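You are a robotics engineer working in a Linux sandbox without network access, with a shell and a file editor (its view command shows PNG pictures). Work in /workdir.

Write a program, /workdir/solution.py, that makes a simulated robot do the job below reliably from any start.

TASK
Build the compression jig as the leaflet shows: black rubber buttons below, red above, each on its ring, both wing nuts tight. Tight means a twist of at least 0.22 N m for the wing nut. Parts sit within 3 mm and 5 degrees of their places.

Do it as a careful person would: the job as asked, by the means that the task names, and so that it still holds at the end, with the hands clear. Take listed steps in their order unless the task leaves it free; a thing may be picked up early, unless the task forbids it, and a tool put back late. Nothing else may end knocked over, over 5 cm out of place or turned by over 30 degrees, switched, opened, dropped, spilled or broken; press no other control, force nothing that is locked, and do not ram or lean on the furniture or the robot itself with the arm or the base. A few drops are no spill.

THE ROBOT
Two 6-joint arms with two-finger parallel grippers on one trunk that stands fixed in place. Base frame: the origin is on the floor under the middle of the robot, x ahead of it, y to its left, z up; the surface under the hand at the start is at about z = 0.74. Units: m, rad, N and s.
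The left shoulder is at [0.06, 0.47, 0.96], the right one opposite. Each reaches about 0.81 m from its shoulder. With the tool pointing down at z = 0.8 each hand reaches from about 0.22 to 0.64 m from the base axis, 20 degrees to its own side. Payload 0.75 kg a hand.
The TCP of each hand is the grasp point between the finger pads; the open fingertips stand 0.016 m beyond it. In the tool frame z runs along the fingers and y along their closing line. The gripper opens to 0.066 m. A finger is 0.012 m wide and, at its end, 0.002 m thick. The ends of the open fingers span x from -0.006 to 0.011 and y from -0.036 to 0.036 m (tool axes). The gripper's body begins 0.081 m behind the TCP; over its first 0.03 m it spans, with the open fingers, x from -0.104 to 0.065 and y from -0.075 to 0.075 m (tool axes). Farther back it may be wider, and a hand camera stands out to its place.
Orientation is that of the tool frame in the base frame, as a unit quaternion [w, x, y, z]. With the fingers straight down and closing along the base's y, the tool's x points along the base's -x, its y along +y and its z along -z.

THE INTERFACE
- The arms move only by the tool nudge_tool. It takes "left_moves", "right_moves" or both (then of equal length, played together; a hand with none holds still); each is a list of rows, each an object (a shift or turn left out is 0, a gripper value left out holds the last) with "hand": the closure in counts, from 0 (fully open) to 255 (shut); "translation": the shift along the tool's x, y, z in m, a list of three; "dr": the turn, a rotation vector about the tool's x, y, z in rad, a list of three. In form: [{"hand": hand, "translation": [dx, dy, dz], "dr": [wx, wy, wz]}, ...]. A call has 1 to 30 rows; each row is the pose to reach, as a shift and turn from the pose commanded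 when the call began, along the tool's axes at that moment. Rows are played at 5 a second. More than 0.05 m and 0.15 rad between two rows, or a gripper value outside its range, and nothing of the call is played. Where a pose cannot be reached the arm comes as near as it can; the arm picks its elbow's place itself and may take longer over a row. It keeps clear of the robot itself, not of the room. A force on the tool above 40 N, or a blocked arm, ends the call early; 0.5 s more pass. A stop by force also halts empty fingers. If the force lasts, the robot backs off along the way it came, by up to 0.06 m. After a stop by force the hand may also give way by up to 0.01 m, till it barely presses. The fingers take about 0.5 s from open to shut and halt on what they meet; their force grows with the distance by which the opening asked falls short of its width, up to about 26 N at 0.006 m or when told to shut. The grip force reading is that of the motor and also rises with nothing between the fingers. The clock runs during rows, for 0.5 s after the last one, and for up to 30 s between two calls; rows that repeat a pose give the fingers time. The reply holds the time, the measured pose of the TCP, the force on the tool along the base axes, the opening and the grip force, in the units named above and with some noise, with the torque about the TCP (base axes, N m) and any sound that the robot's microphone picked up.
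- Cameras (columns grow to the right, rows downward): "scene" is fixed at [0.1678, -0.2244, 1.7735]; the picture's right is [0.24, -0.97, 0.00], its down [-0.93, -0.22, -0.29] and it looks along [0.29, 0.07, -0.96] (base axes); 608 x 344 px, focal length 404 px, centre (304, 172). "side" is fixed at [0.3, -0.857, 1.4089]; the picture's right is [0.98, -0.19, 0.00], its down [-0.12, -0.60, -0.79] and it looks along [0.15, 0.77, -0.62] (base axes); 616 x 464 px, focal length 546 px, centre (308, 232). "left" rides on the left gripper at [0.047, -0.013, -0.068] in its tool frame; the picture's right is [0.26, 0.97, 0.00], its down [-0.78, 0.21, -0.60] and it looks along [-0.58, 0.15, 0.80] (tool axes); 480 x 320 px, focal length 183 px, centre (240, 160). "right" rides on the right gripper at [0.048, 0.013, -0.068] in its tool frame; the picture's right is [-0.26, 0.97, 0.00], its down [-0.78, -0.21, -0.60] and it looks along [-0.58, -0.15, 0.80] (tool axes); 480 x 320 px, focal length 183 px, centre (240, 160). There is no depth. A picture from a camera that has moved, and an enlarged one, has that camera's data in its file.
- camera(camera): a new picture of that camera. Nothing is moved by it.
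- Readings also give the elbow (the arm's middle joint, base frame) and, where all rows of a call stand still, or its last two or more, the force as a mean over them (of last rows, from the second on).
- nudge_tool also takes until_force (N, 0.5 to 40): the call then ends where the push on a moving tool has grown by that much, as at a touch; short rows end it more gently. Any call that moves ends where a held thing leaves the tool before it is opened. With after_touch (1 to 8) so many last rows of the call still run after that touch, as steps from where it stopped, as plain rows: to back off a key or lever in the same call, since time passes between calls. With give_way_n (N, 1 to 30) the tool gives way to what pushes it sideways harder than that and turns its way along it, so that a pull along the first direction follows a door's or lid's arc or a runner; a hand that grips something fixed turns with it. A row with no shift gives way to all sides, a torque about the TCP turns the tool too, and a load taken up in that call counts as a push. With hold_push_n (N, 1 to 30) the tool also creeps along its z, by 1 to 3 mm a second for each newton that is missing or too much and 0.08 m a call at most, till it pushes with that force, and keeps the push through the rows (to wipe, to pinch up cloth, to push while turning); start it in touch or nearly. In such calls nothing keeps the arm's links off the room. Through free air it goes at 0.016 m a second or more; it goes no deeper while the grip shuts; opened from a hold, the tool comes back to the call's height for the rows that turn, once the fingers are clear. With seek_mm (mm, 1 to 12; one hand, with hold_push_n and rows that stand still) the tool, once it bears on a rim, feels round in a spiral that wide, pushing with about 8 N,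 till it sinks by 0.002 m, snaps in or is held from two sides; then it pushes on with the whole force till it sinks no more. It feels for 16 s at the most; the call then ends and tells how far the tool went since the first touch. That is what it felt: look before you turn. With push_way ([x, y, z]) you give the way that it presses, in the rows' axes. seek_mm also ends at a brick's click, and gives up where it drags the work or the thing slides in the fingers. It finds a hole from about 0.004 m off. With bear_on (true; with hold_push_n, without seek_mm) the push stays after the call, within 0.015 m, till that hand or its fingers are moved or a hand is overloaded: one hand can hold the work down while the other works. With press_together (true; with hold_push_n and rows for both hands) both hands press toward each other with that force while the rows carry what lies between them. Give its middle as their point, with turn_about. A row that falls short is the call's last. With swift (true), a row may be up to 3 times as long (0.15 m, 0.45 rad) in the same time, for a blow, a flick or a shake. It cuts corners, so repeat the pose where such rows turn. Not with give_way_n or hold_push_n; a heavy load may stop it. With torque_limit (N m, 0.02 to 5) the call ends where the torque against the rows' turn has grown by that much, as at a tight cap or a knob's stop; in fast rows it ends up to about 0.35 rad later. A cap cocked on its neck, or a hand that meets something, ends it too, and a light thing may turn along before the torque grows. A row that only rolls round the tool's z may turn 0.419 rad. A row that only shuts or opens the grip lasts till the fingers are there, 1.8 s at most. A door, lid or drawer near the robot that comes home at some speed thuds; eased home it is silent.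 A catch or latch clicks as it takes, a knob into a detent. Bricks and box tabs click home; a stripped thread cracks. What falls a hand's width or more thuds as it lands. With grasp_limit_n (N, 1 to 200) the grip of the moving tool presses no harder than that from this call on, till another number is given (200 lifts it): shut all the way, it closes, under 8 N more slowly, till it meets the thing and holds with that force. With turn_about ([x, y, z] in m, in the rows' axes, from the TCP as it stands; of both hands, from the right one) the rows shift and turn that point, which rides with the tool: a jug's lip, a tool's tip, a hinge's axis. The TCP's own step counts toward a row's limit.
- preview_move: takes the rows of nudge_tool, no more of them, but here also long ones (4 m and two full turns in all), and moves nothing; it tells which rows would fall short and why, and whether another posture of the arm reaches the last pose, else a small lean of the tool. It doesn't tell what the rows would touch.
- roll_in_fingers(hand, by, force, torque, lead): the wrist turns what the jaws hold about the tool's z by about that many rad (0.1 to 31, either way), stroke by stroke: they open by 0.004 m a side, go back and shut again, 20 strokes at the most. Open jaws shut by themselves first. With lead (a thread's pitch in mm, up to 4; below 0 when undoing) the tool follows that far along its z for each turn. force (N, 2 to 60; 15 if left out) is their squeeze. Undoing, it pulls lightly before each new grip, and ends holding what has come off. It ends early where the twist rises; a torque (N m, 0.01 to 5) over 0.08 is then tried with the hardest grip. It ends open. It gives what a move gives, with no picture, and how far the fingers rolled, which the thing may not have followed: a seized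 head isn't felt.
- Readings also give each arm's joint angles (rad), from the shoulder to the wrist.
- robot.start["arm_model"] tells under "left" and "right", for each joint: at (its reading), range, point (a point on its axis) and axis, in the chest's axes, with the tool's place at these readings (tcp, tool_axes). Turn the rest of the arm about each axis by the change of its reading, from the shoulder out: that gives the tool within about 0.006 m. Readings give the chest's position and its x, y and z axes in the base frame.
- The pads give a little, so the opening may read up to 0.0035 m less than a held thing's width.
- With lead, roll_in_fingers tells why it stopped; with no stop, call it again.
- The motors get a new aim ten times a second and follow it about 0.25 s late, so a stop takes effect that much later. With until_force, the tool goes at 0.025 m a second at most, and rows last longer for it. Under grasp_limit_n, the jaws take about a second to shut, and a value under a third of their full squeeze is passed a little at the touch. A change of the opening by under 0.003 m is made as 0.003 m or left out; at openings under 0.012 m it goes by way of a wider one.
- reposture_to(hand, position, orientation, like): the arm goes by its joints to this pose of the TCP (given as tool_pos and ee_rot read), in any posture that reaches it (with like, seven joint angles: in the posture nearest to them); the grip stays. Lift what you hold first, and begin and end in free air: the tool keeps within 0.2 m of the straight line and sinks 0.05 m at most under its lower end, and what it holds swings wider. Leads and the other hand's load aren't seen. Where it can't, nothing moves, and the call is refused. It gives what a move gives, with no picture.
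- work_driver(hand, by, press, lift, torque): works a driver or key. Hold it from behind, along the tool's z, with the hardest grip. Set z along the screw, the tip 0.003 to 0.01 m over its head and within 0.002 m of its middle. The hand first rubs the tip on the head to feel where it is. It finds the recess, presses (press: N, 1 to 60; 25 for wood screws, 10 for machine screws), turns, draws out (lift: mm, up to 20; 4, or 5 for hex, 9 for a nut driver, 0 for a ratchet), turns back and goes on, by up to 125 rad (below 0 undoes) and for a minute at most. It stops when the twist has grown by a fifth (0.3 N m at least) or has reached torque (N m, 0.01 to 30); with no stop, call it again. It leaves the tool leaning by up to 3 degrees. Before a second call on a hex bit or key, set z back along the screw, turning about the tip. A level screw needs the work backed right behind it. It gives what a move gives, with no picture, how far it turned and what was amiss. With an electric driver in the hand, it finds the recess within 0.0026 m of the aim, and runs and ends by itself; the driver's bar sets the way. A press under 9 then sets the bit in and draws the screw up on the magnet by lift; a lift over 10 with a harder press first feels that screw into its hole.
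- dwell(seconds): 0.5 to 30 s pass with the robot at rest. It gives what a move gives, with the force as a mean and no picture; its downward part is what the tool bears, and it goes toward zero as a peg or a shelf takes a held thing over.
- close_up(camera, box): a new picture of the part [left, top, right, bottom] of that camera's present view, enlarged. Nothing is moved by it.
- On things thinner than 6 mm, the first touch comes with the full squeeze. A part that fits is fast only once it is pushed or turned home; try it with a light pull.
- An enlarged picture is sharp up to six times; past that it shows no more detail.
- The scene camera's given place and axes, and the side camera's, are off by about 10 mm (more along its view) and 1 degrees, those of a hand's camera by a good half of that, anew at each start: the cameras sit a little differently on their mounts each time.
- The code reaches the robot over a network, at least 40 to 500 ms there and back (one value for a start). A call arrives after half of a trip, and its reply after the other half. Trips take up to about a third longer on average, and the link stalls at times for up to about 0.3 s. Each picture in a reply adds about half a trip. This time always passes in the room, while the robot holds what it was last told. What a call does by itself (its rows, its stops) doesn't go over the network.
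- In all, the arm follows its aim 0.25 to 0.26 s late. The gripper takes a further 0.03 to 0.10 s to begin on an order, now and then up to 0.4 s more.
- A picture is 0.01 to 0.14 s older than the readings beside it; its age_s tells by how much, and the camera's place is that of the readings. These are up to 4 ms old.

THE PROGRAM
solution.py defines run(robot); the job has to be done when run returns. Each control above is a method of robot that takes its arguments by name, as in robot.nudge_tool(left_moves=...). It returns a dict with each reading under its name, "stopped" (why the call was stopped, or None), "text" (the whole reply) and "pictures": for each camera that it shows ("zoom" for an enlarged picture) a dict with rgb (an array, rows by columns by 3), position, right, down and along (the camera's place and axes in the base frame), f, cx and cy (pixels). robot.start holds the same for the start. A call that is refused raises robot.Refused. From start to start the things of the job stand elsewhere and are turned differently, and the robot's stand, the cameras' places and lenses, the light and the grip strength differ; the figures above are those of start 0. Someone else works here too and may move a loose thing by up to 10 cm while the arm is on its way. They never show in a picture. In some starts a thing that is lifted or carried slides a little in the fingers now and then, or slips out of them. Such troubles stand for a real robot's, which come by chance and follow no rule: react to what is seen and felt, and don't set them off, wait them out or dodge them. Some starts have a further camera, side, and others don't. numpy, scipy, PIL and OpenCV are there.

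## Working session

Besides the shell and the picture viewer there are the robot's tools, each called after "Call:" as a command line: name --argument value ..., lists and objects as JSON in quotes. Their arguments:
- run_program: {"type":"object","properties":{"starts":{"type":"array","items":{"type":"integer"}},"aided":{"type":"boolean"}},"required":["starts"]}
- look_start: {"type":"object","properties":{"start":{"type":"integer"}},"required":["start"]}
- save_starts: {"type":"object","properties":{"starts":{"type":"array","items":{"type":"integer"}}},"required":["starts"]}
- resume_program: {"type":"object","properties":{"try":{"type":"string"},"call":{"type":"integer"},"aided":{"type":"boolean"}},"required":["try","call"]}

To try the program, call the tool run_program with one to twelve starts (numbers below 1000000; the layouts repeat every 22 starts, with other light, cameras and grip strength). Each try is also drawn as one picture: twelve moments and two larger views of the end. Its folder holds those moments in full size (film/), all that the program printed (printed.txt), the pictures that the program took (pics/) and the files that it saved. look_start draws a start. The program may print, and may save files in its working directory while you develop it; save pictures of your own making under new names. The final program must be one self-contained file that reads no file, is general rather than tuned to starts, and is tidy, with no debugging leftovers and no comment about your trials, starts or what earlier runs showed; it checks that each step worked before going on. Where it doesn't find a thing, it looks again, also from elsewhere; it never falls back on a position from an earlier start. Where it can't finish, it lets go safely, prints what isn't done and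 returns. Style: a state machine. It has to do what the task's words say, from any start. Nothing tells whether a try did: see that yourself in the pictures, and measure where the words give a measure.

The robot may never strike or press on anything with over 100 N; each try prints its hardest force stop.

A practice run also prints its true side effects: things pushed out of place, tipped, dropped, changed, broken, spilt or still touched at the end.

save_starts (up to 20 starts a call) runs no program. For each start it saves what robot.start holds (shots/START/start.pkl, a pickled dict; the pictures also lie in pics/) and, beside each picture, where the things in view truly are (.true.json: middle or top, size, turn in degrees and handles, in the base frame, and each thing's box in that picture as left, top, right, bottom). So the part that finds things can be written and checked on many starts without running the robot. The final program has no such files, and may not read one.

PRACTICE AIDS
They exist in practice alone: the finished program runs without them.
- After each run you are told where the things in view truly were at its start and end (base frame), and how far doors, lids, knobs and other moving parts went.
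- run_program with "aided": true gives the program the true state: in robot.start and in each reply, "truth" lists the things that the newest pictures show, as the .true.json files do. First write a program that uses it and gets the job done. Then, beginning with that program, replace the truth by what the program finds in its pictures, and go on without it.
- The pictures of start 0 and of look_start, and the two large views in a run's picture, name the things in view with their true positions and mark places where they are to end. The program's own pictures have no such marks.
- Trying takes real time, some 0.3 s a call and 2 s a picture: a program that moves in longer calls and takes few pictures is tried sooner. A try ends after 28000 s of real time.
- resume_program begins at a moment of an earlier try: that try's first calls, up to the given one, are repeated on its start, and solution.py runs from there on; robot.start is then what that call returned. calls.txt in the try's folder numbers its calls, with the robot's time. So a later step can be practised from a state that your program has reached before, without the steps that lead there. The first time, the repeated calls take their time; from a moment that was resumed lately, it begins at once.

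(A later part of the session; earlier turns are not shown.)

```bash
cd /workdir && wc -l src/*.py && cat src/80_build.py
```

```text
   104 src/10_geometry.py
   314 src/20_arm.py
   295 src/30_view.py
    93 src/40_parts.py
   333 src/50_survey.py
   443 src/60_plan.py
   247 src/70_sight.py
   575 src/80_build.py
  2404 total


# ---------------------------------------------------------------- the state machine

PLATE_MASS = 0.5
MOST_SETBACKS = 30
BUTTON_TOLERANCES = np.array([1.25, 1.45, 1.65, 1.9, 2.2]) * MM
SEARCH_SPOTS = [(x, y, 0) for x in (-0.1, 0.1) for y in (-0.3, -0.1, 0.1, 0.3)]
THREAD_START, NEARLY_DOWN, NUT_TOUCH, NUT_SEAT = 53 * MM, 47.2 * MM, 45.55 * MM, 45 * MM
CLEAR_OF_WINGS, STROKE_END, WRIST_LIMIT, MOST_STROKES = 52 * MM, 50 * DEG, 155 * DEG, 70
FREE_TWIST, LEAST_TWIST, TIGHT_TWIST = 0.12, 0.30, 0.40
UP_THE_STUD, DOWN_THE_STUD, TIGHT = range(3)


class Thread:
    """Follows a nut down its stud. Its turns are counted, so that many sightings together give its height."""

    LEAD = THREAD_PITCH / (2 * PI)

    def __init__(self, seat, nut):
        self.seat, self.angle, self.stage, self.gauged = seat, yaw_of(nut), UP_THE_STUD, []
        self.gauge(nut[2, 3] - HUB_HEIGHT * MM)

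    @property
    def height(self):
        return np.median(self.gauged[-9:]) + self.LEAD * self.angle

    def turn_to(self, height):
        return (self.height - height) / self.LEAD

    def turn(self, by):
        self.angle -= by
        self.seat.pose = pose([*self.seat.place[:2], self.height + HUB_HEIGHT * MM], spin(2, self.angle))

    def face(self, yaw):
        """Takes in the turn that is seen; a nut lags behind the fingers rather than leads them."""
        self.turn(PI / 4 - (yaw - self.angle + PI / 4) % PI)

    def gauge(self, height):
        self.gauged.append(height - self.LEAD * self.angle)
        self.turn(0)


class Builder:
    """The state machine. Each state does one step, checks it and returns the next state.

    survey -> calibrate -> choose;  choose -> drag | fetch | search | finish;  fetch -> deliver;
    deliver -> set_down | seat;  seat -> screw | inspect;  drag, set_down, screw, inspect -> choose.
    A setback in any state leads to recover and a new survey, and too many of them to give_up.
    """

    def __init__(self, robot):
        self.robot, self.bench = robot, Bench(robot)
        self.arms = [Arm(robot, side) for side in ("left", "right")]
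        self.chance = np.random.default_rng(0)
        self.parked, self.calibrated, self.threads = set(), False, {}
        self.route = self.wanted = self.load = self.planned = self.rest = self.pull = self.worker = None
        self.failed_holds, self.corrected = [], []
        self.setbacks = self.drags = self.repeats = self.searches = self.strokes = 0

    def run(self):
        state = self.survey
        while state:
            try:
                state = state()
            except (Setback, self.robot.Refused) as setback:
                print(f"setback in {state.__name__}: {setback}")
                self.setbacks += 1
                state = self.recover if self.setbacks <= MOST_SETBACKS else self.give_up

    def note(self, trouble):
        """Counts a step that has to be repeated; too many of them for one part are a setback."""
        self.repeats += 1
        if self.repeats % 8 == 0:
            raise Setback(trouble)

    # moving about

    def cloud(self, arm, opening=None):
        carried = [self.load.points()] if self.load and self.load.arm is arm else []
        fingers = [finger_points(arm.width), finger_points(opening or arm.width)]
        return np.vstack(fingers + [body_points(arm.side)] + carried)

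    def travel(self, arm, goal, opening=None):
        """Takes a hand to a pose over the bench, with the other one out of the way."""
        for other in self.arms:
            if other is not arm:
                self.park(other)
        self.parked.discard(arm)
        self.fly(arm, goal, opening)

    def fly(self, arm, goal, opening=None):
        relief = self.bench.relief() if self.bench.base else Relief([Thing("beam", pose())])
        speed = dict(pace=0.022, turn=0.11) if self.load and self.load.arm is arm else dict(pace=0.035, turn=0.22)
        margin = (22 if self.calibrated else 50) * MM
        arm.travel(goal, relief, self.cloud(arm, opening), margin, opening=opening, **speed)

    def park(self, arm):
        if arm not in self.parked:
            side = -arm.chain.sign
            park = pose([0.22, 0.66 * side, 0.95], spin(2, 50 * DEG * side) @ DOWN)
            if self.load and self.load.arm is arm:
                park[:3, :3] = spin(2, arm.chain.sign * (arm.chain.inverse(park)[0] - arm.q[0])) @ arm.tool[:3, :3]
            self.fly(arm, park)
            self.parked.add(arm)

    def park_both(self):
        for arm in self.arms:
            self.park(arm)

    def nearest_arm(self, place):
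        return min(self.arms, key=lambda arm: norm(arm.chain.shoulder - place))

    def rise(self, arm, by, **options):
        goal = shifted(arm.tool, UP * by)
        arm.go(arm.limited(arm.line(goal)), **options)

    def let_go(self, rise):
        """Opens the fingers just clear of the load and draws them up."""
        arm, grip = self.load.arm, self.load.grip
        self.load, arm.payload = None, 0.0
        arm.play([arm.aim_for(arm.read)] * 3, max(grip.opening, arm.width + 6 * MM))
        self.rise(arm, rise, pace=0.014)

    # looking

    def obstructions(self, arm, tool):
        """What may hide the base from a hand: the parts on it and the hand's load."""
        carried = [(self.load.shape, tool @ self.load.held)] if self.load and self.load.arm is arm else []
        return [(thing.shape, thing.pose) for thing in self.bench.jig()] + carried

    def lookouts(self, arm, tool, opening, seats=()):
        """Poses near this one, and turned like it, from which the base and some seats are seen; the best first."""
        base, view, fingers = self.bench.base, View(arm.wide, pose()), finger_shapes(opening)[1]
        sideways = (0, -55, 55, -90, 90) if self.load and self.load.kind == "plate" else (0, -45, 45)
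        shifts = np.array([(x, y, z) for x in range(-80, 81, 40) for y in sideways for z in (0, 30)]) * MM
        tools = shifted(np.tile(tool, (len(shifts), 1, 1)), shifts @ base.pose[:3, :3].T)
        clear = self.bench.relief().clearance(carry(tools, self.cloud(arm, opening)), coarse=True) > 8 * MM
        ranked = []
        for k in np.flatnonzero(arm.reaches(arm.chain.inverse(tools)) & clear):
            view.camera, view.blockers = tools[k] @ arm.mount, [(fingers, tools[k])]
            others = self.obstructions(arm, tools[k])
            points = view.outline(base.shape, base.pose, others, gap=0)[0]
            stud_tops = len(set(np.sign(points[points[:, 2] > (STUD_TOP - 2) * MM, 0])))
            extent = np.ptp(points[:, 0]) if len(points) else 0
            shares = [view.share_seen(seat.shape, base.pose @ seat.pose, others) for seat in seats]
            ranked.append((len(points) / 250 + 0.15 * stud_tops + 3 * extent - 2.5 * norm(shifts[k])
                           + 1.5 * min(shares, default=0), k))
        return [tools[k] for _, k in sorted(ranked, reverse=True)] or [tool]

    def sight_base(self, arm, moved=0.0):
        """The pose of the base as this hand sees it; moved is how far it may have gone since it was last seen."""
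        base, others = self.bench.base, self.obstructions(arm, arm.tool)
        view = arm.look(carry(base.pose, UP * 20 * MM), 0.1)
        fit = best_fit(view, base.shape, [base.pose], 5 * MM, [1.5 * MM] * 3 + [0.25 * DEG] * 3, others, base.pose,
                       (6, 4, 3, 2, 2), tries=1, level=True)
        if moved or fit.trust < 0.7:
            reach = max(moved, 10 * MM)
            guesses = [twisted(base.pose, np.r_[0, 0, 0, 0, 0, k * reach / 0.4]) for k in sorted(range(-5, 6), key=abs)]
            spread = [6 * MM, 6 * MM, 1.5 * MM, 0.4 * DEG, 0.4 * DEG, 0.1]
            wider = best_fit(view, base.shape, guesses, reach, spread, others)
            fit = wider if moved or wider.evidence > fit.evidence + 0.1 * fit.count else fit
        if fit.trust < 0.5 or abs(fit.pose[2, 3] - BASE_TOP) > 7 * MM:
            raise Setback("the base is not where it was")
        base.pose = on_board(fit.pose)
        return fit.pose

    def sight_loose(self, arm, thing, again):
        """Updates the pose of a loose part from the hand camera, which may have seen it before.

        Returns how sure that pose is: nothing if the part is not there.
        """
        large = thing.kind == "plate"
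        view = arm.look(thing.place, thing.shape.radius + 16 * MM)
        others = [(t.shape, t.pose) for t in [self.bench.base] + self.bench.jig() + self.bench.loose
                  if t is not thing and norm(t.place - thing.place) < 0.2]
        others += [] if large else self.bench.see_rim(view, thing.place, others)
        ground, reaches = self.bench.ground(), (10, 6, 4, 3, 2)
        found = [locate(view, thing.kind, thing.place, (20 if large else 14) * MM, ground, others, reaches)]
        _, fit = found[0]
        if fit and norm(fit.pose[:3, 3] - thing.place) > 3 * MM:
            found.append(locate(view, thing.kind, fit.pose[:3, 3], 6 * MM, ground, others, reaches))
        if again:
            spread = [2 * MM, 2 * MM, MM, 0.06, 0.06, 0.06]
            fit = best_fit(view, thing.shape, [thing.pose], 6 * MM, spread, others, thing.pose, tries=2, level=True)
            found.append((fit.trust + 0.12 - discolouring(view, thing.kind, fit.pose, others), fit))
        _, fit = max(found, key=lambda entry: entry[0])
        fit = fit and fit.shaken()
        if not fit or fit.trust - discolouring(view, thing.kind, fit.pose, others) < 0.55:
            return 0.0
        corners, ray = carry(fit.pose, thing.shape.corners), fit.pose[:3, 3] - view.eye
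        sunk = np.clip(np.quantile(ground.under(corners) - corners[:, 2], 0.9) - MM, 0, 4 * MM)
        thing.pose = shifted(fit.pose, sunk * ray / ray[2] * (thing.kind == "nut"))
        return fit.trust * min(view.share_seen(thing.shape, fit.pose, others) + 0.4 + large, 1)

    def sight_seated(self, arm, base, seat):
        """The part that is on or near a seat, or None if none is to be seen there."""
        view = arm.look(carry(base, seat.place), seat.shape.radius + 10 * MM)
        others = [(s.shape, base @ s.pose) for s in self.bench.built if s is not seat] + [(SHAPES["base"], base)]
        guesses = [base @ seat.pose @ pose(R=R) for R in (headings(12, 180) if seat.kind == "nut" else [np.eye(3)])]
        spread = [4 * MM, 4 * MM, (0.3 if seat.kind in BUTTONS else 1.5) * MM, DEG, DEG, 0.2]
        fit = best_fit(view, seat.shape, guesses, (7 if seat.kind in BUTTONS else 2) * MM, spread, others, level=True)
        return Thing(seat.kind, fit.pose) if fit.trust > 0.55 else None

    def sight_stack(self, arm, base, seat):
        """The pose of the base, told from the top plate that hides it; it may have turned with the nut on this seat."""
        plate, stud = [s for s in self.bench.built if s.kind == "plate"][-1], pose(seat.place)
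        view = arm.look(carry(base, seat.place * [0.6, 1, 0.8]), 70 * MM)
        guesses = [base @ stud @ pose(R=R) @ inv(stud) @ plate.pose for R in spin(2, np.arange(0, -19, -3) * DEG)]
        others = [(s.shape, base @ s.pose) for s in self.bench.built if s.kind in ("washer", "nut")]
        spread = [3 * MM, 3 * MM, 1.5 * MM, 0.3 * DEG, 0.3 * DEG, 0.1]
        fit = best_fit(view, plate.shape, guesses, 8 * MM, spread, others, tries=4, level=True)
        if fit.trust < 0.5:
            raise Setback("the stack is not where it was")
        base = fit.pose @ inv(plate.pose)
        self.bench.base.pose = on_board(base)
        return base

    def sight_nut(self, arm, base, thread):
        """The pose of a nut on its stud, and how high its underside is, told from the stud that stands out of it."""
        seat = thread.seat
        guess = base @ seat.pose
        view = arm.look(guess[:3, 3], 28 * MM)
        turns = np.r_[0, -12, 12, -24, 24, 40:141:15] * DEG
        guesses = [guess @ pose(UP * rise * MM, R) for rise in (0, -4, -8) for R in spin(2, turns)]
        fit = best_fit(view, seat.shape, guesses, 4 * MM, [2 * MM, 2 * MM, 3 * MM, DEG, DEG, 0.3],
                       [(SHAPES["base"], base)], reaches=(10, 6, 4, 3, 2))
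        if fit.trust < 0.45:
            raise Setback("the nut is not to be seen on its stud")
        thread.face(yaw_of(inv(base) @ fit.pose))
        nut = pose(fit.pose[:3, 3], base[:3, :3] @ seat.pose[:3, :3])
        stud = max((Fit([(view, SHAPES["stud"], [(seat.shape, nut)])], nut @ pose(UP * rise * MM),
                        [0.2 * MM, 0.2 * MM, MM, 1e-3, 1e-3, 1e-3], reaches=(3, 2, 2)) for rise in np.arange(1.5, 14)),
                   key=lambda fit: fit.trust)
        top = STUD_TOP * MM - (inv(nut) @ stud.pose)[2, 3] if stud.trust > 0.65 else (inv(base) @ nut)[2, 3]
        return nut, top - HUB_HEIGHT * MM

    # states

    def survey(self):
        self.park_both()
        self.bench.survey(self.load)
        if not self.calibrated:
            return self.calibrate
        if not self.load:
            return self.choose
        goal = self.route.goal if self.route.goal is None else self.bench.base.pose @ self.bench.open_seats()[0].pose
        self.route = Route(self.arms, self.bench, self.load.kind, goal, self.chance)
        return self.deliver

    def calibrate(self):
        calibration = Calibration(self.arms, self.bench.base.pose)
        for arm in self.arms:
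            tried, mounted = [], False
            while len(calibration.readings(arm)) < 6:
                if len(tried) == 12:
                    raise Setback(f"the {arm.side} hand does not see the base")
                self.travel(arm, calibration.next_view(arm, self.bench.relief(), tried))
                tried.append(arm.q)
                mounted = mounted or fit_mount(arm)
                if mounted:
                    calibration.add_view(arm)
                    self.bench.register(calibration.base)
        self.calibrated = True
        return self.choose

    def choose(self):
        """Decides what comes next: sliding the base within reach, clearing its way, or the next part."""
        seats = self.bench.open_seats()
        if not seats:
            return self.screw if any(thread.stage != TIGHT for thread in self.threads.values()) else self.finish
        site = Site(self.arms, self.bench)
        if site.shortfall(site.start) > (8 * MM if self.bench.built or self.drags > 4 else 0) and self.drags < 9:
            return self.plan_drag(site)
        kind, goal = seats[0].kind, self.bench.base.pose @ seats[0].pose
        strays = [thing for thing in self.bench.loose if thing.corners[:, 2].min() > BASE_TOP - 3 * MM
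                  and Site.gaps(site.start, np.r_[thing.place[:2], 0][None])[0] == 0]
        if strays:
            self.wanted = [min(strays, key=lambda thing: norm(thing.place - goal[:3, 3]))]
            goal = goal if self.wanted[0].kind == kind else None
< truncated lines 291-302 >
...f.wanted:
                self.route = Route(self.arms, self.bench, self.wanted[0].kind, None, self.chance,
                                   [Thing("base", base_at(state)) for state in states])
                if np.isfinite(self.route.pick(self.wanted[0])[0]):
                    return self.fetch
            elif hold:
                self.pull = (*hold, ends[0], shifts[0])
                return self.drag
        self.drags += 1
        raise Setback("no way is found to slide the base within reach")

    def drag(self):
        """Takes the base by a stud and slides it over the board."""
        arm, tool, end, shift = self.pull
        base, stud = self.bench.base, [end * STUD_X * MM, 0, 0]
        self.drags += 1
        expected = carry(base.pose, stud)
        self.travel(arm, shifted(tool, UP * 75 * MM), STUD_GRIP.opening)
        self.sight_base(arm)
        tool = shifted(tool, carry(base.pose, stud) - expected)
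        arm.settle(shifted(tool, UP * 75 * MM), within=2.5 * MM, height=6 * MM)
        arm.move(tool, pace=0.014)
        arm.settle(tool, within=1.5 * MM, height=3 * MM)
        if not 3 * MM < arm.shut(STUD_GRIP.force) < 12 * MM:
            raise Setback("the stud is not between the fingers")
        start = arm.tool
        goal = shifted(start, np.r_[shift + 5 * MM * unit(shift), 0])
        arm.follow(arm.limited(arm.line(goal)), pace=0.006, free=False)
        arm.play([arm.aim_for(arm.read)] * 2)
        arm.grip(STUD_GRIP.opening)
        state = state_of(base.pose)
        base.pose = base_at(dragged(state, end, (arm.tool - start)[:2, 3], Site.TRAILS[0]))
        self.rise(arm, 75 * MM, pace=0.014)
        self.sight_base(arm, 40 * MM)
        return self.choose

    def fetch(self):
        """Looks at a wanted part from close by, and from elsewhere if that leaves doubt, and picks it up."""
        seen, sure, vantages = None, 1.0, 0
        for _ in range(8):
            plans = [(*self.route.pick(thing, self.failed_holds, seen), thing) for thing in self.wanted]
            cost, arm, grip, tool, thing = min(plans, key=lambda plan: plan[0])
            if np.isfinite(cost) and sure and (vantages or sure > 0.7 and lean_of(tool) < 37 * DEG):
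                step = difference(hover(tool), arm.tool)
                if seen is arm and norm(step[:3]) < 20 * MM and norm(step[3:]) < 22 * DEG:
                    break
                self.travel(arm, hover(tool), grip.opening)
            elif vantages < 1 + bool(seen):
                arm, vantages = arm or self.nearest_arm(thing.place), vantages + 1
                views = viewpoints(arm, thing.place, self.bench.relief(), 25 * MM)
                if not len(views):
                    raise Setback(f"the {thing.kind} is out of reach")
                self.travel(arm, views[self.chance.integers(min(len(views), 10 * vantages))], FULL_OPENING)
            else:
                self.bench.decoys.append(thing.place.copy())
                raise Setback(f"the {thing.kind} " + ("cannot be gripped as it lies" if sure else "is not there"))
            sure, self.wanted = self.sight_loose(arm, thing, seen is not None), [thing]
            seen = arm if sure else seen
        else:
            raise Setback(f"no way is found to pick up the {thing.kind}")
        self.failed_holds.append(tool)
        self.take(arm, grip, tool, thing)
        self.failed_holds.pop()
        return self.deliver

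    def take(self, arm, grip, tool, thing):
        over = thing.corners[:, 2].max() + 4 * MM - carry(tool, grip.fingers)[:, 2].min()
        arm.move(shifted(tool, UP * over), pace=0.014, opening=grip.opening)
        arm.settle(shifted(tool, UP * over), within=1.2 * MM, height=3 * MM)
        low = shifted(tool, -UP * grip.press)
        arm.move(low, pace=0.006, free=False)
        arm.settle(low, within=1.3 * MM, height=1.0 * MM + grip.press / 2, tries=2, free=False)
        if arm.miss(tool, FINGERTIP)[2] > 1.5 * MM - grip.press / 2:
            arm.nudge(shifted(low, -UP * MM), FINGERTIP, SHORT_REACH, free=False)
        if arm.miss(tool, FINGERTIP)[2] > 3.5 * MM:
            raise Setback(f"the fingers do not get down to the {thing.kind}")
        arm.shut(grip.force)
        load = Load(arm, grip, thing)
        if not load.is_held():
            raise Setback(f"the fingers have missed the {thing.kind}")
        self.load, arm.payload = load, PLATE_MASS * (thing.kind == "plate")
        self.bench.loose.remove(thing)
        self.rise(arm, 35 * MM, pace=0.01)
        load.sight()

    def deliver(self):
        """Decides whether the load goes to its seat, or down on the board to be gripped anew."""
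        load = self.load
        self.planned, self.rest = self.route.put(load.arm, load.grip, load.held, load.doubts < 3)
        return self.seat if self.rest is None else self.set_down

    def set_down(self):
        load, arm = self.load, self.load.arm
        self.travel(arm, shifted(self.planned, UP * 30 * MM))
        load.sight()
        part = self.planned @ load.held
        lowest = min(carry(part, load.shape.corners)[:, 2].min(), carry(self.planned, load.grip.fingers)[:, 2].min())
        tool = shifted(self.planned, np.r_[(self.rest - part)[:2, 3], BOARD_TOP - lowest])
        arm.move(shifted(tool, UP * 6 * MM), pace=0.012)
        arm.move(shifted(tool, -UP * MM), pace=0.003, free=False)
        if arm.miss(tool, FINGERTIP)[2] > 1.5 * MM:
            arm.nudge(shifted(tool, -UP * MM), FINGERTIP, SHORT_REACH, free=False)
        thing = Thing(load.kind, pose([*load.pose[:2, 3], self.rest[2, 3]], self.rest[:3, :3]))
        self.bench.loose.append(thing)
        self.let_go(HOVER)
        self.note(f"the {thing.kind} does not come to lie as it should")
        if self.route.goal is None:
            return self.choose
        self.wanted = [thing]
        return self.fetch

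    def seat(self):
        """Brings the load over its seat, and sets it on its ring or slips it down its stud."""
        load, arm, seat = self.load, self.load.arm, self.bench.open_seats()[0]
        clear = 12 * MM if seat.kind in BUTTONS else STUD_TOP * MM - seat.corners[:, 2].min()
        self.travel(arm, self.lookouts(arm, shifted(self.planned, UP * (clear + 22 * MM)), arm.width)[0])
        seen = load.sight(self.bench.base)
        seating = Seating(load, self.sight_base(arm), seat, self.planned)
        if not seen or norm(difference(seating.tool(0), self.planned)[3:]) > 12 * DEG:
            load.doubts += 1
            return self.deliver
        if norm(seating.miss()[:2]) > 8 * MM:
            self.travel(arm, seating.tool(clear + 12 * MM))
        if seat.kind in BUTTONS:
            seating.set_on_ring()
        else:
            seating.slip_on(clear)
            seating.slide_down((THREAD_START - seat.corners[:, 2].min()) * (seat.kind == "nut"))
        if seat.kind == "nut":
            self.threads[seat] = Thread(seat, inv(seating.base) @ load.pose)
        self.let_go(max(BASE_TOP + (STUD_TOP + 14) * MM - carry(arm.tool, FINGERTIP)[2], 35 * MM))
        self.bench.built.append(seat)
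        self.worker = arm
        return self.inspect

    def inspect(self):
        """Checks the part that was set last, and its neighbours if it is a button; strays count as loose again.

        Buttons may shift under the plates, so they have to start nearer to their rings than the task asks.
        """
        arm, bench, last = self.worker, self.bench, self.bench.built[-1]
        unseen = [seat for seat in bench.built if seat.kind == last.kind] if last.kind in BUTTONS else [last]
        tried = []
        while unseen and len(tried) < 3:
            lookouts = self.lookouts(arm, arm.tool, FULL_OPENING, unseen)
            tried.append(next((T for T in lookouts if all(norm(T - t) > 35 * MM for t in tried)), lookouts[0]))
            self.travel(arm, tried[-1], FULL_OPENING)
            base = self.sight_base(arm)
            for seat, thing in [(seat, self.sight_seated(arm, base, seat)) for seat in unseen]:
                if thing:
                    unseen.remove(seat)
                    off = norm((carry(inv(base), thing.place) - seat.place)[:2])
                    if seat.kind in BUTTONS and off > BUTTON_TOLERANCES.take(self.corrected.count(seat), mode="clip"):
                        self.corrected.append(seat)
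                        bench.built.remove(seat)
                        bench.loose.append(thing)
        if unseen:
            bench.built = [seat for seat in bench.built if seat not in unseen]
            raise Setback(f"the {last.kind} is not to be seen on its seat")
        if last not in bench.built and self.corrected.count(last) > len(BUTTON_TOLERANCES):
            raise Setback(f"the {last.kind} button does not stay on its ring")
        self.repeats = 0
        return self.choose

    def screw(self):
        """Turns a nut by half turns: the first one down to its washer, the second one tight, then the first one tight.

        Squeezed buttons creep while a hand works on the jig, the more so between plates that are not level.
        In this order the plates stay level and the squeeze comes only with the last two strokes.
        """
        thread = min(self.threads.values(), key=lambda thread: thread.stage)
        floor = NUT_TOUCH if all(other.stage == UP_THE_STUD for other in self.threads.values()) else -np.inf
        seat, hub, base = thread.seat, GRIPS["nut"][0], self.bench.base.pose
        arm = self.nearest_arm(carry(base, seat.place))

        def wrist(tool):
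            return arm.chain.sign * arm.chain.inverse(tool)[..., 5]

        def hold(nut, near=None):
            """The grip on the hub with the wrist nearest to an angle, or to where it is."""
            tools = hub.candidates(nut[None], np.zeros(1))[0]
            return tools[abs(wrist(tools) - (wrist(arm.tool) if near is None else near)).argmin()]

        self.travel(arm, shifted(hold(base @ seat.pose, PI / 2 - WRIST_LIMIT), UP * 32 * MM), CLEAR_OF_WINGS)
        base = self.sight_stack(arm, base, seat)
        arm.move(hold(self.sight_nut(arm, base, thread)[0]), pace=0.008)
        while self.strokes < MOST_STROKES:
            self.strokes += 1
            nut, height = self.sight_nut(arm, base, thread)
            thread.gauge(height)
            base = shifted(base, nut[:3, 3] - carry(base, seat.place))
            arm.settle(hold(nut), within=0.8 * MM, height=1.2 * MM, tries=3)
            if not -5 * MM < arm.shut(hub.force) - hub.width < 3 * MM:
                raise Setback("the hub of the nut is not between the fingers")
            low = min(height, thread.height) < NEARLY_DOWN
            if not low:
                arm.nudge(shifted(arm.tool, -UP * 0.8 * MM), FINGERTIP, SHORT_REACH, free=False)
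            tight, base = self.stroke(arm, base, thread, 18 * DEG if low else PI, floor)
            arm.play([arm.aim_for(arm.read)] * 3, CLEAR_OF_WINGS)
            if tight or thread.turn_to(floor) < 3 * DEG:
                self.rise(arm, 35 * MM, pace=0.014)
                if thread.height > NUT_SEAT + 3 * MM:
                    raise Setback("the nut jams before it is down")
                thread.stage = TIGHT if tight else DOWN_THE_STUD
                return self.choose
            arm.roll(wrist(hold(base @ seat.pose, PI / 2 - WRIST_LIMIT)) - wrist(arm.tool))
        return self.give_up

    def stroke(self, arm, base, thread, step, floor):
        """Turns the held nut step by step, no lower than the floor; while it resists, up to the wrist's limit.

        Returns whether it has come tight, and the pose of the base, which turns along under too much twist.
        """
        twists, heading, slip = [0.0] * 3, yaw_of(base), 0.0
        while True:
            end = WRIST_LIMIT if max(twists[-3:]) > FREE_TWIST else STROKE_END
            room = min(end - arm.chain.sign * arm.q[5], thread.turn_to(floor))
            if room < 3 * DEG:
                return False, base
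            angle = min(room, 6 * DEG if slip > 5 * DEG or max(twists) > TIGHT_TWIST else step)
            arm.roll(angle)
            thread.turn(angle)
            twists.append(arm.reading("wrist_torque")[2] - np.median(arm.free_twists))
            if max(twists[-3:]) <= FREE_TWIST:
                arm.free_twists.append(arm.reading("wrist_torque")[2])
                continue
            base = self.sight_stack(arm, base, thread.seat)
            slip = wrap(heading - yaw_of(base))
            if sorted(twists)[-2] > (TIGHT_TWIST if slip < 15 * DEG else LEAST_TWIST):
                return True, base
            if slip > 30 * DEG:
                raise Setback("the base turns before the nut is tight")

    def search(self):
        """Looks over the board with a hand camera, a few places at a time, for a part that has not been found."""
        kind, views = self.bench.open_seats()[0].kind, []
        spots = [self.bench.base.place, *carry(self.bench.board.pose, SEARCH_SPOTS)]
        for _ in range(3):
            spot = spots[self.searches % len(spots)]
            self.searches += 1
            arm = self.nearest_arm(spot)
            for tool in viewpoints(arm, spot, self.bench.relief(), 30 * MM)[:1]:
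                self.travel(arm, tool, FULL_OPENING)
                views.append(arm.look(spot, 0.3))
        self.park_both()
        self.bench.survey(None, views)
        if not any(thing.kind == kind for thing in self.bench.loose):
            raise Setback(f"a {kind} is not to be found")
        return self.choose

    def recover(self):
        """Gets both hands clear, keeping a load that is still held."""
        if self.load and not self.load.is_held():
            self.load.arm.payload, self.load = 0.0, None
        for arm in self.arms:
            if arm not in self.parked:
                if not (self.load and self.load.arm is arm):
                    arm.grip(max(arm.opening, arm.width + 10 * MM))
                self.rise(arm, np.clip(0.87 - arm.tool[2, 3], 5 * MM, 90 * MM), pace=0.012)
        return self.survey

    def finish(self):
        self.park_both()
        print("the jig is built and both wing nuts are tight")

    def give_up(self):
        """Puts down what is held, gets the hands clear and tells what is left undone."""
        for step in (self.recover, self.unload, self.recover, self.park_both):
            try:
                step()
            except (Setback, self.robot.Refused) as setback:
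                print(f"setback in giving up: {setback}")
        undone = [f"set a {seat.kind}" for seat in self.bench.open_seats()]
        tight = sum(thread.stage == TIGHT for thread in self.threads.values())
        print("not done:", ", ".join(undone + ["tighten a nut"] * (len(STUDS) - tight)))

    def unload(self):
        if self.load:
            self.route = Route(self.arms, self.bench, self.load.kind, None, self.chance)
            self.deliver()()


def run(robot):
    Builder(robot).run()
```

```bash
cd /workdir && cat dev/lab.sh && cat dev/lab.py && cat /tmp/exp.py; cat dev/mk.sh
```

```text
#!/bin/bash
# lab.sh run_dir call experiment.py
cd /workdir; EXTRA="dev/peep.py dev/lab.py $3" dev/mk.sh "watch=0" $1 $2


def lab_setup(robot):
    import base64, zlib
    tap = Tap(robot)
    b = restore(zlib.decompress(base64.b64decode(OPTS['snap'])))
    for o in [b, b.bench] + b.arms: o.robot = tap
    G['builder'] = b
    r = tap.dwell(seconds=0.5)
    for a in b.arms:
        a.wide['rgb'] = np.zeros((320, 480, 3), np.uint8); a.take(r); a.aim = a.read.copy(); a.aim_known = False; a.opening = a.width
    t = tap.camera(camera='scene')['truth']
    B = [x for x in t if x['name'].startswith('compression jig base')][0]
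    b.bench.base.pose = pose(B['centre'][:2] + [BASE_TOP], spin(2, B['yaw'] * DEG)); LAST['base'] = b.bench.base.pose
    b.bench.loose, b.bench.built = [], list(b.bench.seats)
    for s in b.bench.built:
        if s.kind == 'nut':
            n = [x for x in t if x['name'].startswith('wing') and norm(np.array(x['centre'][:2]) - carry(b.bench.base.pose, s.place)[:2]) < .02]
            if n: s.pose = pose(s.place, spin(2, (n[0]['yaw'] - B['yaw']) * DEG))
    b.threads = {s: Thread(s, shifted(s.pose, UP * OPTS.get('up', 0) * MM)) for s in b.bench.built if s.kind == 'nut'}
    b.parked = {a for a in b.arms if a.tool[2, 3] > .92}
    return b


def true_offsets(truth):
    B = [x for x in truth if x['name'].startswith('compression jig base')]
    if not B: return {}
    base = pose(B[0]['centre'][:2] + [BASE_TOP], spin(2, B[0]['yaw'] * DEG)); out = {'yaw': (B[0]['yaw'], 0)}
    for x in truth:
        if 'button' in x['name']:
            p = carry(inv(base), np.array(x['centre'])) * 1e3
            out['%s%+d' % (x['name'][0], round(p[0] / 36))] = (p[0] - 36 * round(p[0] / 36), p[1])
    return out


def peek(b, tag, want='b+1'):
    arm = b.arms[1]; P = peepholes(arm, b.bench.base.pose, b.bench.relief()); out = {}
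    if arm.tool[2, 3] < .85: arm.grip(CLEAR_OF_WINGS); b.rise(arm, 40 * MM, pace=0.014)
    for k in (0, 1, 2, 3, 5, 8):
        b.travel(arm, shifted(P[k], UP * 4 * MM), FULL_OPENING)
        for cam in ('right', 'scene'): out.update(true_offsets(b.robot.camera(camera=cam)['truth']))
        if want in out: break
    print('%4.0f' % G['t'], tag, k, ' '.join('%s[%.1f,%.1f]' % (k, *v) for k, v in sorted(out.items())), flush=True)
    b.rise(arm, 70 * MM, pace=0.02)


def grab(b, end, at=-PI / 2):
    seat = [s for s in b.bench.built if s.kind == 'nut' and s.place[0] * end > 0][0]
    hub, base, arm = GRIPS['nut'][0], b.bench.base.pose, b.arms[1]
    def hold(nut):
        tools = hub.candidates(nut[None], np.zeros(1))[0]
        return tools[abs(arm.chain.sign * arm.chain.inverse(tools)[:, 5] - at).argmin()]
    b.travel(arm, shifted(hold(base @ seat.pose), UP * 32 * MM), CLEAR_OF_WINGS)
    base = b.sight_stack(arm, base, seat); nut = b.sight_nut(arm, base, seat)
    arm.move(hold(nut), pace=0.008); nut = b.sight_nut(arm, base, seat)
    arm.settle(hold(nut), within=0.8 * MM, height=1.2 * MM, tries=3); arm.shut(hub.force)
    arm.nudge(shifted(arm.tool, -UP * 0.8 * MM), FINGERTIP, SHORT_REACH, free=False)
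    return arm, seat, base


def release(b, arm):
    arm.play([arm.aim_for(arm.read)] * 3, CLEAR_OF_WINGS); b.rise(arm, 35 * MM, pace=0.014)


def run(robot):
    try: experiment(lab_setup(robot))
    except Exception: print(traceback.format_exc()[-900:])
OPTS['up'] = 8


def show(b, tag):
    t = b.robot.camera(camera='scene')['truth']
    print('%4.0f' % G['t'], tag, ' '.join('%s[%.1f,%.1f]' % (k, *v) for k, v in sorted(true_offsets(t).items())), [(x['centre'][2], x['yaw']) for x in t if x['name'][:4] == 'wing'], [round(t.height * 1e3, 2) for t in b.threads.values()])


def experiment(b):
    show(b, 'start'); state = b.choose
    while state:
        try: state = state()
        except Setback as e:
            print('setback', e); b.setbacks += 1
            if b.setbacks > 3: return
            for a in b.arms:
                if a not in b.parked: a.grip(CLEAR_OF_WINGS); b.rise(a, 35 * MM)
            state = b.choose
        if state == b.choose: show(b, 'step')
    b.parked = {b.arms[0], b.arms[1]}
    peek(b, 'end', 'r-1')
#!/bin/bash
# mk.sh "setbacks=2,built=5" [run_dir call]
cd /workdir; echo "OPTS.update($1)" > /tmp/opts.py
if [ -n "$2" ]; then python - "$2" "$3" >> /tmp/opts.py <<'P'
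import sys,base64,zlib
print("OPTS.update(call=%d,snap=%r)"%(int(sys.argv[2]),base64.b64encode(zlib.compress(open('runs/%s/snap%04d.pkl'%(sys.argv[1],int(sys.argv[2])),'rb').read())).decode()))
P
fi
./build.sh dev/trace.py $EXTRA /tmp/opts.py; python -m pyflakes solution.py 2>/dev/null | head
```

```bash
cd /workdir && sed -n 286,305p src/80_build.py && cat dev/trace.py
```

```text
        return self.fetch

    def plan_drag(self, site):
        for ends, shifts, states in site.plans(self.chance):
            hold = site.stud_hold(self.arms, ends[0], shifts[0])
            self.wanted = site.in_the_way(states)[:1]
            if self.wanted:
                self.route = Route(self.arms, self.bench, self.wanted[0].kind, None, self.chance,
                                   [Thing("base", base_at(state)) for state in states])
                if np.isfinite(self.route.pick(self.wanted[0])[0]):
                    return self.fetch
            elif hold:
                self.pull = (*hold, ends[0], shifts[0])
                return self.drag
        self.drags += 1
        raise Setback("no way is found to slide the base within reach")

    def drag(self):
        """Takes the base by a stud and slides it over the board."""
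        arm, tool, end, shift = self.pull


# ================= dev trace =================
import pickle, time, traceback
np.set_printoptions(precision=1, suppress=True, linewidth=200)
KIND = dict(brass='spacer', thick='washer', red='red', black='black', wing='nut', pressure='plate', compression='base')
G = dict(t=0.0, calls=0, truth=[], n=0, builder=None)
class Tap:
    def __init__(s, r): s.r = r; s.Refused = r.Refused; s.start = r.start
    def __getattr__(s, name):
        f = getattr(s.r, name)
        def g(**k):
            out = f(**k); G['calls'] += 1; G['t'] = out.get('time', G['t'])
            for h in ('left', 'right'):
                if h + '_moves' in k or k.get('hand') == h:
                    r = lambda n, m=1, d=2: (np.array(out[h + '_' + n]) * m).round(d).tolist()
                    print(G['calls'], '%.1f' % G['t'], h[0], len(k.get(h + '_moves', [])), 'p', r('tool_pos', 1e3, 1), 'F', r('wrist_force'), 'T', r('wrist_torque'), 'w', r('grip_width', 1e3), 'q', r('joint angles', 1, 3), (out['stopped'] or '')[:90], file=FULL, flush=True)
            if out.get('pictures'): G['truth'] = out.get('truth') or []
            if out.get('stopped'): say('  STOP', name, out['stopped'])
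            if 'sound' in out.get('text', '').lower() or 'thud' in out.get('text', ''): say('  SOUND', [l for l in out['text'].split('\n') if 'ound' in l or 'thud' in l])
            if 'short' in out.get('text', ''): say('  SHORT', [l[:200] for l in out['text'].split('\n') if 'short' in l])
            return out
        return g
LOG, FULL = open('trace.txt', 'a'), open('full.txt', 'a')
def say(*a): print('%4.0f #%d' % (G['t'], G['calls']), *a, file=LOG, flush=True)
def err(kind, T):
    c = [t for t in G['truth'] if KIND.get(t['name'].split()[0]) == kind]
    if not c: return ''
    t = min(c, key=lambda t: norm(T[:3, 3] - t['centre'])); e = (T[:3, 3] - t['centre']) * 1e3
    if kind == 'base': return 'err%s yaw%.1f' % (e[:2], wrap(yaw_of(T) / DEG - t['yaw'], 90))
    return 'err%s tilt%.0f/%.0f' % (e, lean_of(T) / DEG, min(t['tilt'], 180 - t['tilt'])) if norm(e) < 40 else 'notruth'
def shot(name, v, items, others=()):
    im = v.rgb.copy(); G['n'] += 1
    for (shape, T), c in zip(items, [(255, 0, 0), (0, 200, 0), (0, 0, 255)] * 9):
        for u in v.outline(shape, T, others, gap=6)[1]: im[int(u[1] + .5):int(u[1] + 2.5), int(u[0] + .5):int(u[0] + 2.5)] = c
    cv2.imwrite('s%04d_%s.jpg' % (G['calls'], name), im[..., ::-1])
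    VIEWS.append((G['calls'], name, v.camera, v.f, v.centre, [(T) for _, T in items], G['truth'], [(name_of(s), T) for s, T in others], v.blockers[0][1], LAST['width'], LAST.get('base')))
VIEWS = []
def name_of(shape): return ([k for k, s in SHAPES.items() if s is shape] + ['x'])[0]
def wrapf(owner, name, after=None, before=None):
    f = owner[name] if isinstance(owner, dict) else getattr(owner, name)
    def g(*a, **k):
        if before: before(*a, **k)
        out = f(*a, **k)
        if after: after(out, *a, **k)
        return out
    g.__name__ = name
    owner.__setitem__(name, g) if isinstance(owner, dict) else setattr(owner, name, g)
LAST = {}
def _look(v, arm, *a, **k): LAST['width'] = arm.width; LAST['view'] = v; LAST['fits'] = []
wrapf(Arm, 'look', _look)
def _fit(out, self, sights, *a, **k):
    self.others = sights[0][2]
    if sights[0][1] is not SHAPES['stud'] and sights[0][1] not in RIM_LINES: LAST.setdefault('fits', []).append(self)
wrapf(Fit, '__init__', _fit)
def best(T=None):
    F = [f for f in LAST['fits'] if T is None or np.allclose(f.pose[:3, :3], T[:3, :3])] or LAST['fits']
    return max(F, key=lambda f: f.trust) if F else None
def seen(tag, kind, T=None, extra=''):
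    f = best(T)
    if f is None: say('  ', tag, kind, 'NO FIT'); shot(tag + '_' + kind, LAST['view'], []); return
    shot(tag + '_' + kind, LAST['view'], [(SHAPES[kind], f.pose)], f.others)
    say('  ', tag, kind, 'trust%.2f' % f.trust, extra or '%s %s' % (f.pose[:3, 3] * 1e3, err(kind, f.pose)))
def guarded(owner, name, report):
    f = getattr(owner, name)
    def g(*a, **k):
        try: out = f(*a, **k)
        except Setback: report(None, *a, **k); raise
        report(out, *a, **k); return out
    setattr(owner, name, g)
guarded(Builder, 'sight_base', lambda o, b, arm, *a: seen('base', 'base', o) or o is None or LAST.__setitem__('base', o))
guarded(Builder, 'sight_loose', lambda o, b, arm, t, again: seen('loose', t.kind, t.pose) or (o or 0) > .7 or say('     sure', o))
guarded(Builder, 'sight_seated', lambda o, b, arm, base, s: seen('seated', s.kind, None, o and 'off%s %s' % ((carry(inv(base), o.place) - s.place) * 1e3, err(s.kind, o.pose))))
guarded(Builder, 'sight_nut', lambda o, b, arm, base, t: seen('nut', 'nut', None, o is not None and 'foot %.1f inbase%s yaw%.0f h%.2f %s' % (o[1] * 1e3, carry(inv(base), o[0][:3, 3]) * 1e3, yaw_of(t.seat.pose) / DEG, t.height * 1e3, err('nut', o[0]))))
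guarded(Builder, 'sight_stack', lambda o, b, arm, base, s: seen('stack', 'plate', None, o is not None and 'turn %.1f %s' % (wrap(yaw_of(o) - yaw_of(base)) / DEG, err('base', o))))
def _roll(o, arm, a):
    if arm.width > .03: return
    tz = arm.reading('wrist_torque')[2]; x = ''
    if tz > .3 and OPTS.get('watch', 0):
        b = G['builder']; seat = min(b.slack_nuts(), key=lambda s: norm(carry(b.bench.base.pose, s.place) - arm.tool[:3, 3])); v = arm.look(carry(b.bench.base.pose, seat.place), .06); B = LAST['base']
        fb = best_fit(v, SHAPES['base'], [B @ pose(seat.place * [1, 0, 0], spin(2, -k * 4 * DEG)) @ pose(-seat.place * [1, 0, 0]) for k in range(8)], .004, [.003] * 3 + [.01, .01, .1], b.obstructions(arm, arm.tool))
        shot('roll', v, [(SHAPES['base'], fb.pose)]); x = 'base yaw %.1f (%.2f) true %s' % (wrap(yaw_of(fb.pose) - yaw_of(B)) / DEG, fb.trust, [(t['name'][:4], t['yaw']) for t in G['truth'] if t['name'][:4] in ('wing', 'comp')])
    say('     roll %.0f' % (a / DEG), 'Tz', tz, 'q6 %.0f lag %.3f' % (arm.q[5] / DEG, arm.aim[5] - arm.read[5]), 'w%.1f' % (arm.width * 1e3), x)
wrapf(Arm, 'roll', _roll)
def _held(o, l, *a):
    if o is None: return say('   held: width', l.arm.width * 1e3)
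    seen('held', l.kind, None, 'H%s pitch%.0f w%.1f %s%s' % (l.held[:3, 3] * 1e3, l.grip.angle(l.held) / DEG, l.arm.width * 1e3, err(l.kind, l.pose),
         ' inbase%s' % (carry(inv(LAST['base']), carry(l.arm.tool, l.foot)) * 1e3) if 'base' in LAST and norm(l.pose[:3, 3] - LAST['base'][:3, 3]) < .12 else ''))
guarded(Load, 'sight', _held)
wrapf(Calibration, 'add_view', lambda o, c, arm: seen('cal', 'base', None, '%s off%s mount%s res%.1f %s' % (arm.side, arm.offsets * 1e3, difference(arm.mount, NOMINAL_MOUNT[arm.side])[:3] * 1e3, abs(c.misses(c.solution)[27:]).max() if c.sightings else -1, err('base', c.base))))
def _take(b, arm, grip, tool, t): say('   take', t.kind, arm.side, 'grip', GRIPS[t.kind].index(grip) if grip in GRIPS[t.kind] else 'scoop%s w%.0f sink%.0f bank%.0f tipz%.1f' % (np.array(grip.closing), grip.width * 1e3, grip.sink * 1e3, grip.bank[2, 1] / DEG, carry(tool, grip.fingers)[:, 2].min() * 1e3), 'lean%.0f' % (np.arcsin(tool[2, 0]) / DEG), 'q', arm.chain.inverse(tool)); LAST['tool'] = tool
wrapf(Builder, 'take', before=_take)
def _shut(o, arm, f):
    if f < 12 or 8 < arm.width * 1e3 < 13: v = arm.look(FINGERTIP, 28 * MM, pose()); shot('shut_nut', v, [])
wrapf(Arm, 'shut', _shut)
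wrapf(Arm, 'shut', lambda o, arm, f: say('   shut w%.1f' % (o * 1e3), 'miss', arm.miss(LAST['tool'], FINGERTIP)[:3] * 1e3 if 'tool' in LAST else ''))
def _settle(o, arm, goal, point=FINGERTIP, **k): say('   settled', arm.miss(goal, point) * [1e3, 1e3, 1e3, 57, 57, 57])
wrapf(Arm, 'settle', _settle)
_follow = Arm.follow
MOVES = []
def _fol(arm, waypoints, **k):
    start, aim0, st = arm.read.copy(), arm.aim.copy(), arm.slack.state.copy(); out = _follow(arm, waypoints, **k)
    MOVES.append(dict(call=G['calls'], side=arm.side, start=start, aim0=aim0, goal=np.array(waypoints)[-1] - arm.offsets, read=arm.read.copy(), aim=arm.aim.copy(), k=k, slack=st, payload=arm.payload, known=arm.aim_known, n=len(waypoints), offsets=arm.offsets.copy()))
    return out
Arm.follow = _fol
def _end(b):
    t = b.robot.camera(camera='scene').get('truth') or []; B = [x for x in t if x['name'].startswith('compression')]
    if B:
        T = inv(pose(B[0]['centre'][:2] + [BASE_TOP], spin(2, B[0]['yaw'] * DEG)))
        say('   FINAL', ' '.join('%s%s' % (x['name'][:3], (carry(T, np.array(x['centre'])) * 1e3).round().astype(int).tolist()) for x in t if x is not B[0]).replace(', ', ','))
def _survey(o, b, *a):
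    say('   survey', len(b.loose), [(t.kind, (t.place * 1e3).round().tolist(), e) for t in b.loose for e in [round(lean_of(t.pose) / DEG)] if e > 5 or t.place[2] < .755 or len(b.loose) < 6], 'base', state_of(b.base.pose) * [1e3, 1e3, 57.3])
wrapf(Bench, 'survey', _survey)
def snapshot(b):
    keep = [(o, o.robot) for o in [b, b.bench] + b.arms]
    for o, _ in keep: o.robot = None
    try:
        import io
        class P(pickle.Pickler):
            def persistent_id(s, o):
                if isinstance(o, Shape) and name_of(o) != 'x': return ('shape', name_of(o))
                if isinstance(o, Grip):
                    for k, gs in GRIPS.items():
                        if o in gs: return ('grip', k, gs.index(o))
                if isinstance(o, type) and o.__name__ in globals() and globals()[o.__name__] is o and o.__module__ == Builder.__module__: return ('class', o.__name__)
        f = io.BytesIO(); route = b.route; b.route = None; wides = [a.wide for a in b.arms]; replies = [a.reply for a in b.arms]
        for a in b.arms: a.wide = {k: (v if k != 'rgb' else np.broadcast_to(np.uint8(0), (320, 480, 0))) for k, v in a.wide.items()}; a.reply = {k: v for k, v in a.reply.items() if k != 'pictures'}
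        P(f).dump(b); b.route = route
        for a, w, r in zip(b.arms, wides, replies): a.wide, a.reply = w, r
        open('snap%04d.pkl' % G['calls'], 'wb').write(f.getvalue())
    except Exception as e: say('nosnap', repr(e))
    for o, r in keep: o.robot = r
def restore(data):
    import io
    class U(pickle.Unpickler):
        def persistent_load(s, p): return SHAPES[p[1]] if p[0] == 'shape' else GRIPS[p[1]][p[2]] if p[0] == 'grip' else globals()[p[1]]
    return U(io.BytesIO(data)).load()
def _state(name):
    def before(b):
        say(name.upper(), *([b.bench.open_seats()[0].kind] if name == 'choose' and b.bench.open_seats() else []))
        if name == 'choose': snapshot(b)
        if name == 'drag': say('   ', b.pull[0].side, 'shift', b.pull[3] * 1e3, 'from', state_of(b.bench.base.pose) * [1e3, 1e3, 57.3]); LAST['tool'] = b.pull[1]
        if name in ('seat', 'set_down'): say('    lean%.0f' % (np.arcsin(b.planned[2, 0]) / DEG), 'q', b.load.arm.chain.inverse(b.planned))
        if name == 'recover' and b.setbacks > OPTS.get('setbacks', 99): raise KeyboardInterrupt
        if name == 'choose' and len(b.bench.built) >= OPTS.get('built', 99): raise KeyboardInterrupt
    wrapf(Builder, name, before=before)
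for _n in 'survey calibrate choose drag fetch set_down seat inspect screw search recover finish give_up'.split(): _state(_n)
_init = Setback.__init__
Setback.__init__ = lambda s, m: (_init(s, m), say('!! SETBACK', m))[0]
OPTS = {}
_open = Bench.open_seats
Bench.open_seats = lambda s: [x for x in _open(s) if x.kind in getattr(s, 'only', [x.kind])]
Bench.missing = lambda s, kind: sum(x.kind == kind for x in _open(s))
def edge_choose(b):
    site = Site(b.arms, b.bench)
    if site.shortfall(site.start) > 0 and b.drags < 4: return G['choose'](b)
    snapshot(b)
    out = lambda t: (abs(carry(inv(b.bench.board.pose), t.place)[:2]) - BOARD_HALF).max()
    c = [t for t in b.bench.loose if t.kind == 'nut' and out(t) > -14 * MM]
    say('EDGE', [(t.kind, round(out(t) * 1e3)) for t in c])
    if not c:
        if G.get('checked'): return None
        G['checked'] = 1; return b.survey
    G['checked'] = 0; b.wanted = c[:1]; b.route = Route(b.arms, b.bench, c[0].kind, None, b.chance, ignore=b.wanted)
    return b.fetch
def run(robot):
    tap = Tap(robot); t0 = time.process_time()
    try:
        if 'snap' in OPTS:
            import base64, zlib
            b = restore(zlib.decompress(base64.b64decode(OPTS['snap']))); G['calls'] = OPTS['call']
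            for o in [b, b.bench] + b.arms: o.robot = tap
            b.bench.__dict__.setdefault('slab', b.bench.board)
            for a in b.arms: a.wide['rgb'] = np.zeros((320, 480, 3), np.uint8)
            b.survey = lambda first=[1]: (b.__dict__.pop('survey'), b.choose)[1]
        else:
            b = Builder(tap); mode = OPTS.get('modes', {}).get(int(round(robot.start['left_tool_pos'][0] * 1e3)), OPTS.get('mode'))
            if mode == 'tips': b.choose = lambda: tips_choose(b)
            elif mode == 'edge': G['choose'] = Builder.choose; Builder.choose = edge_choose
            elif mode: b.bench.only = mode.split()
        G['builder'] = b; b.run()
    except KeyboardInterrupt: say('STOPPED BY OPTS')
    except Exception: say(traceback.format_exc()); print('CRASH')
    try: _end(G['builder'])
    except Exception: say(traceback.format_exc())
    say('END cpu %.0f' % (time.process_time() - t0)); pickle.dump(VIEWS, open('views.pkl', 'wb')); pickle.dump(MOVES, open('moves.pkl', 'wb'))
```

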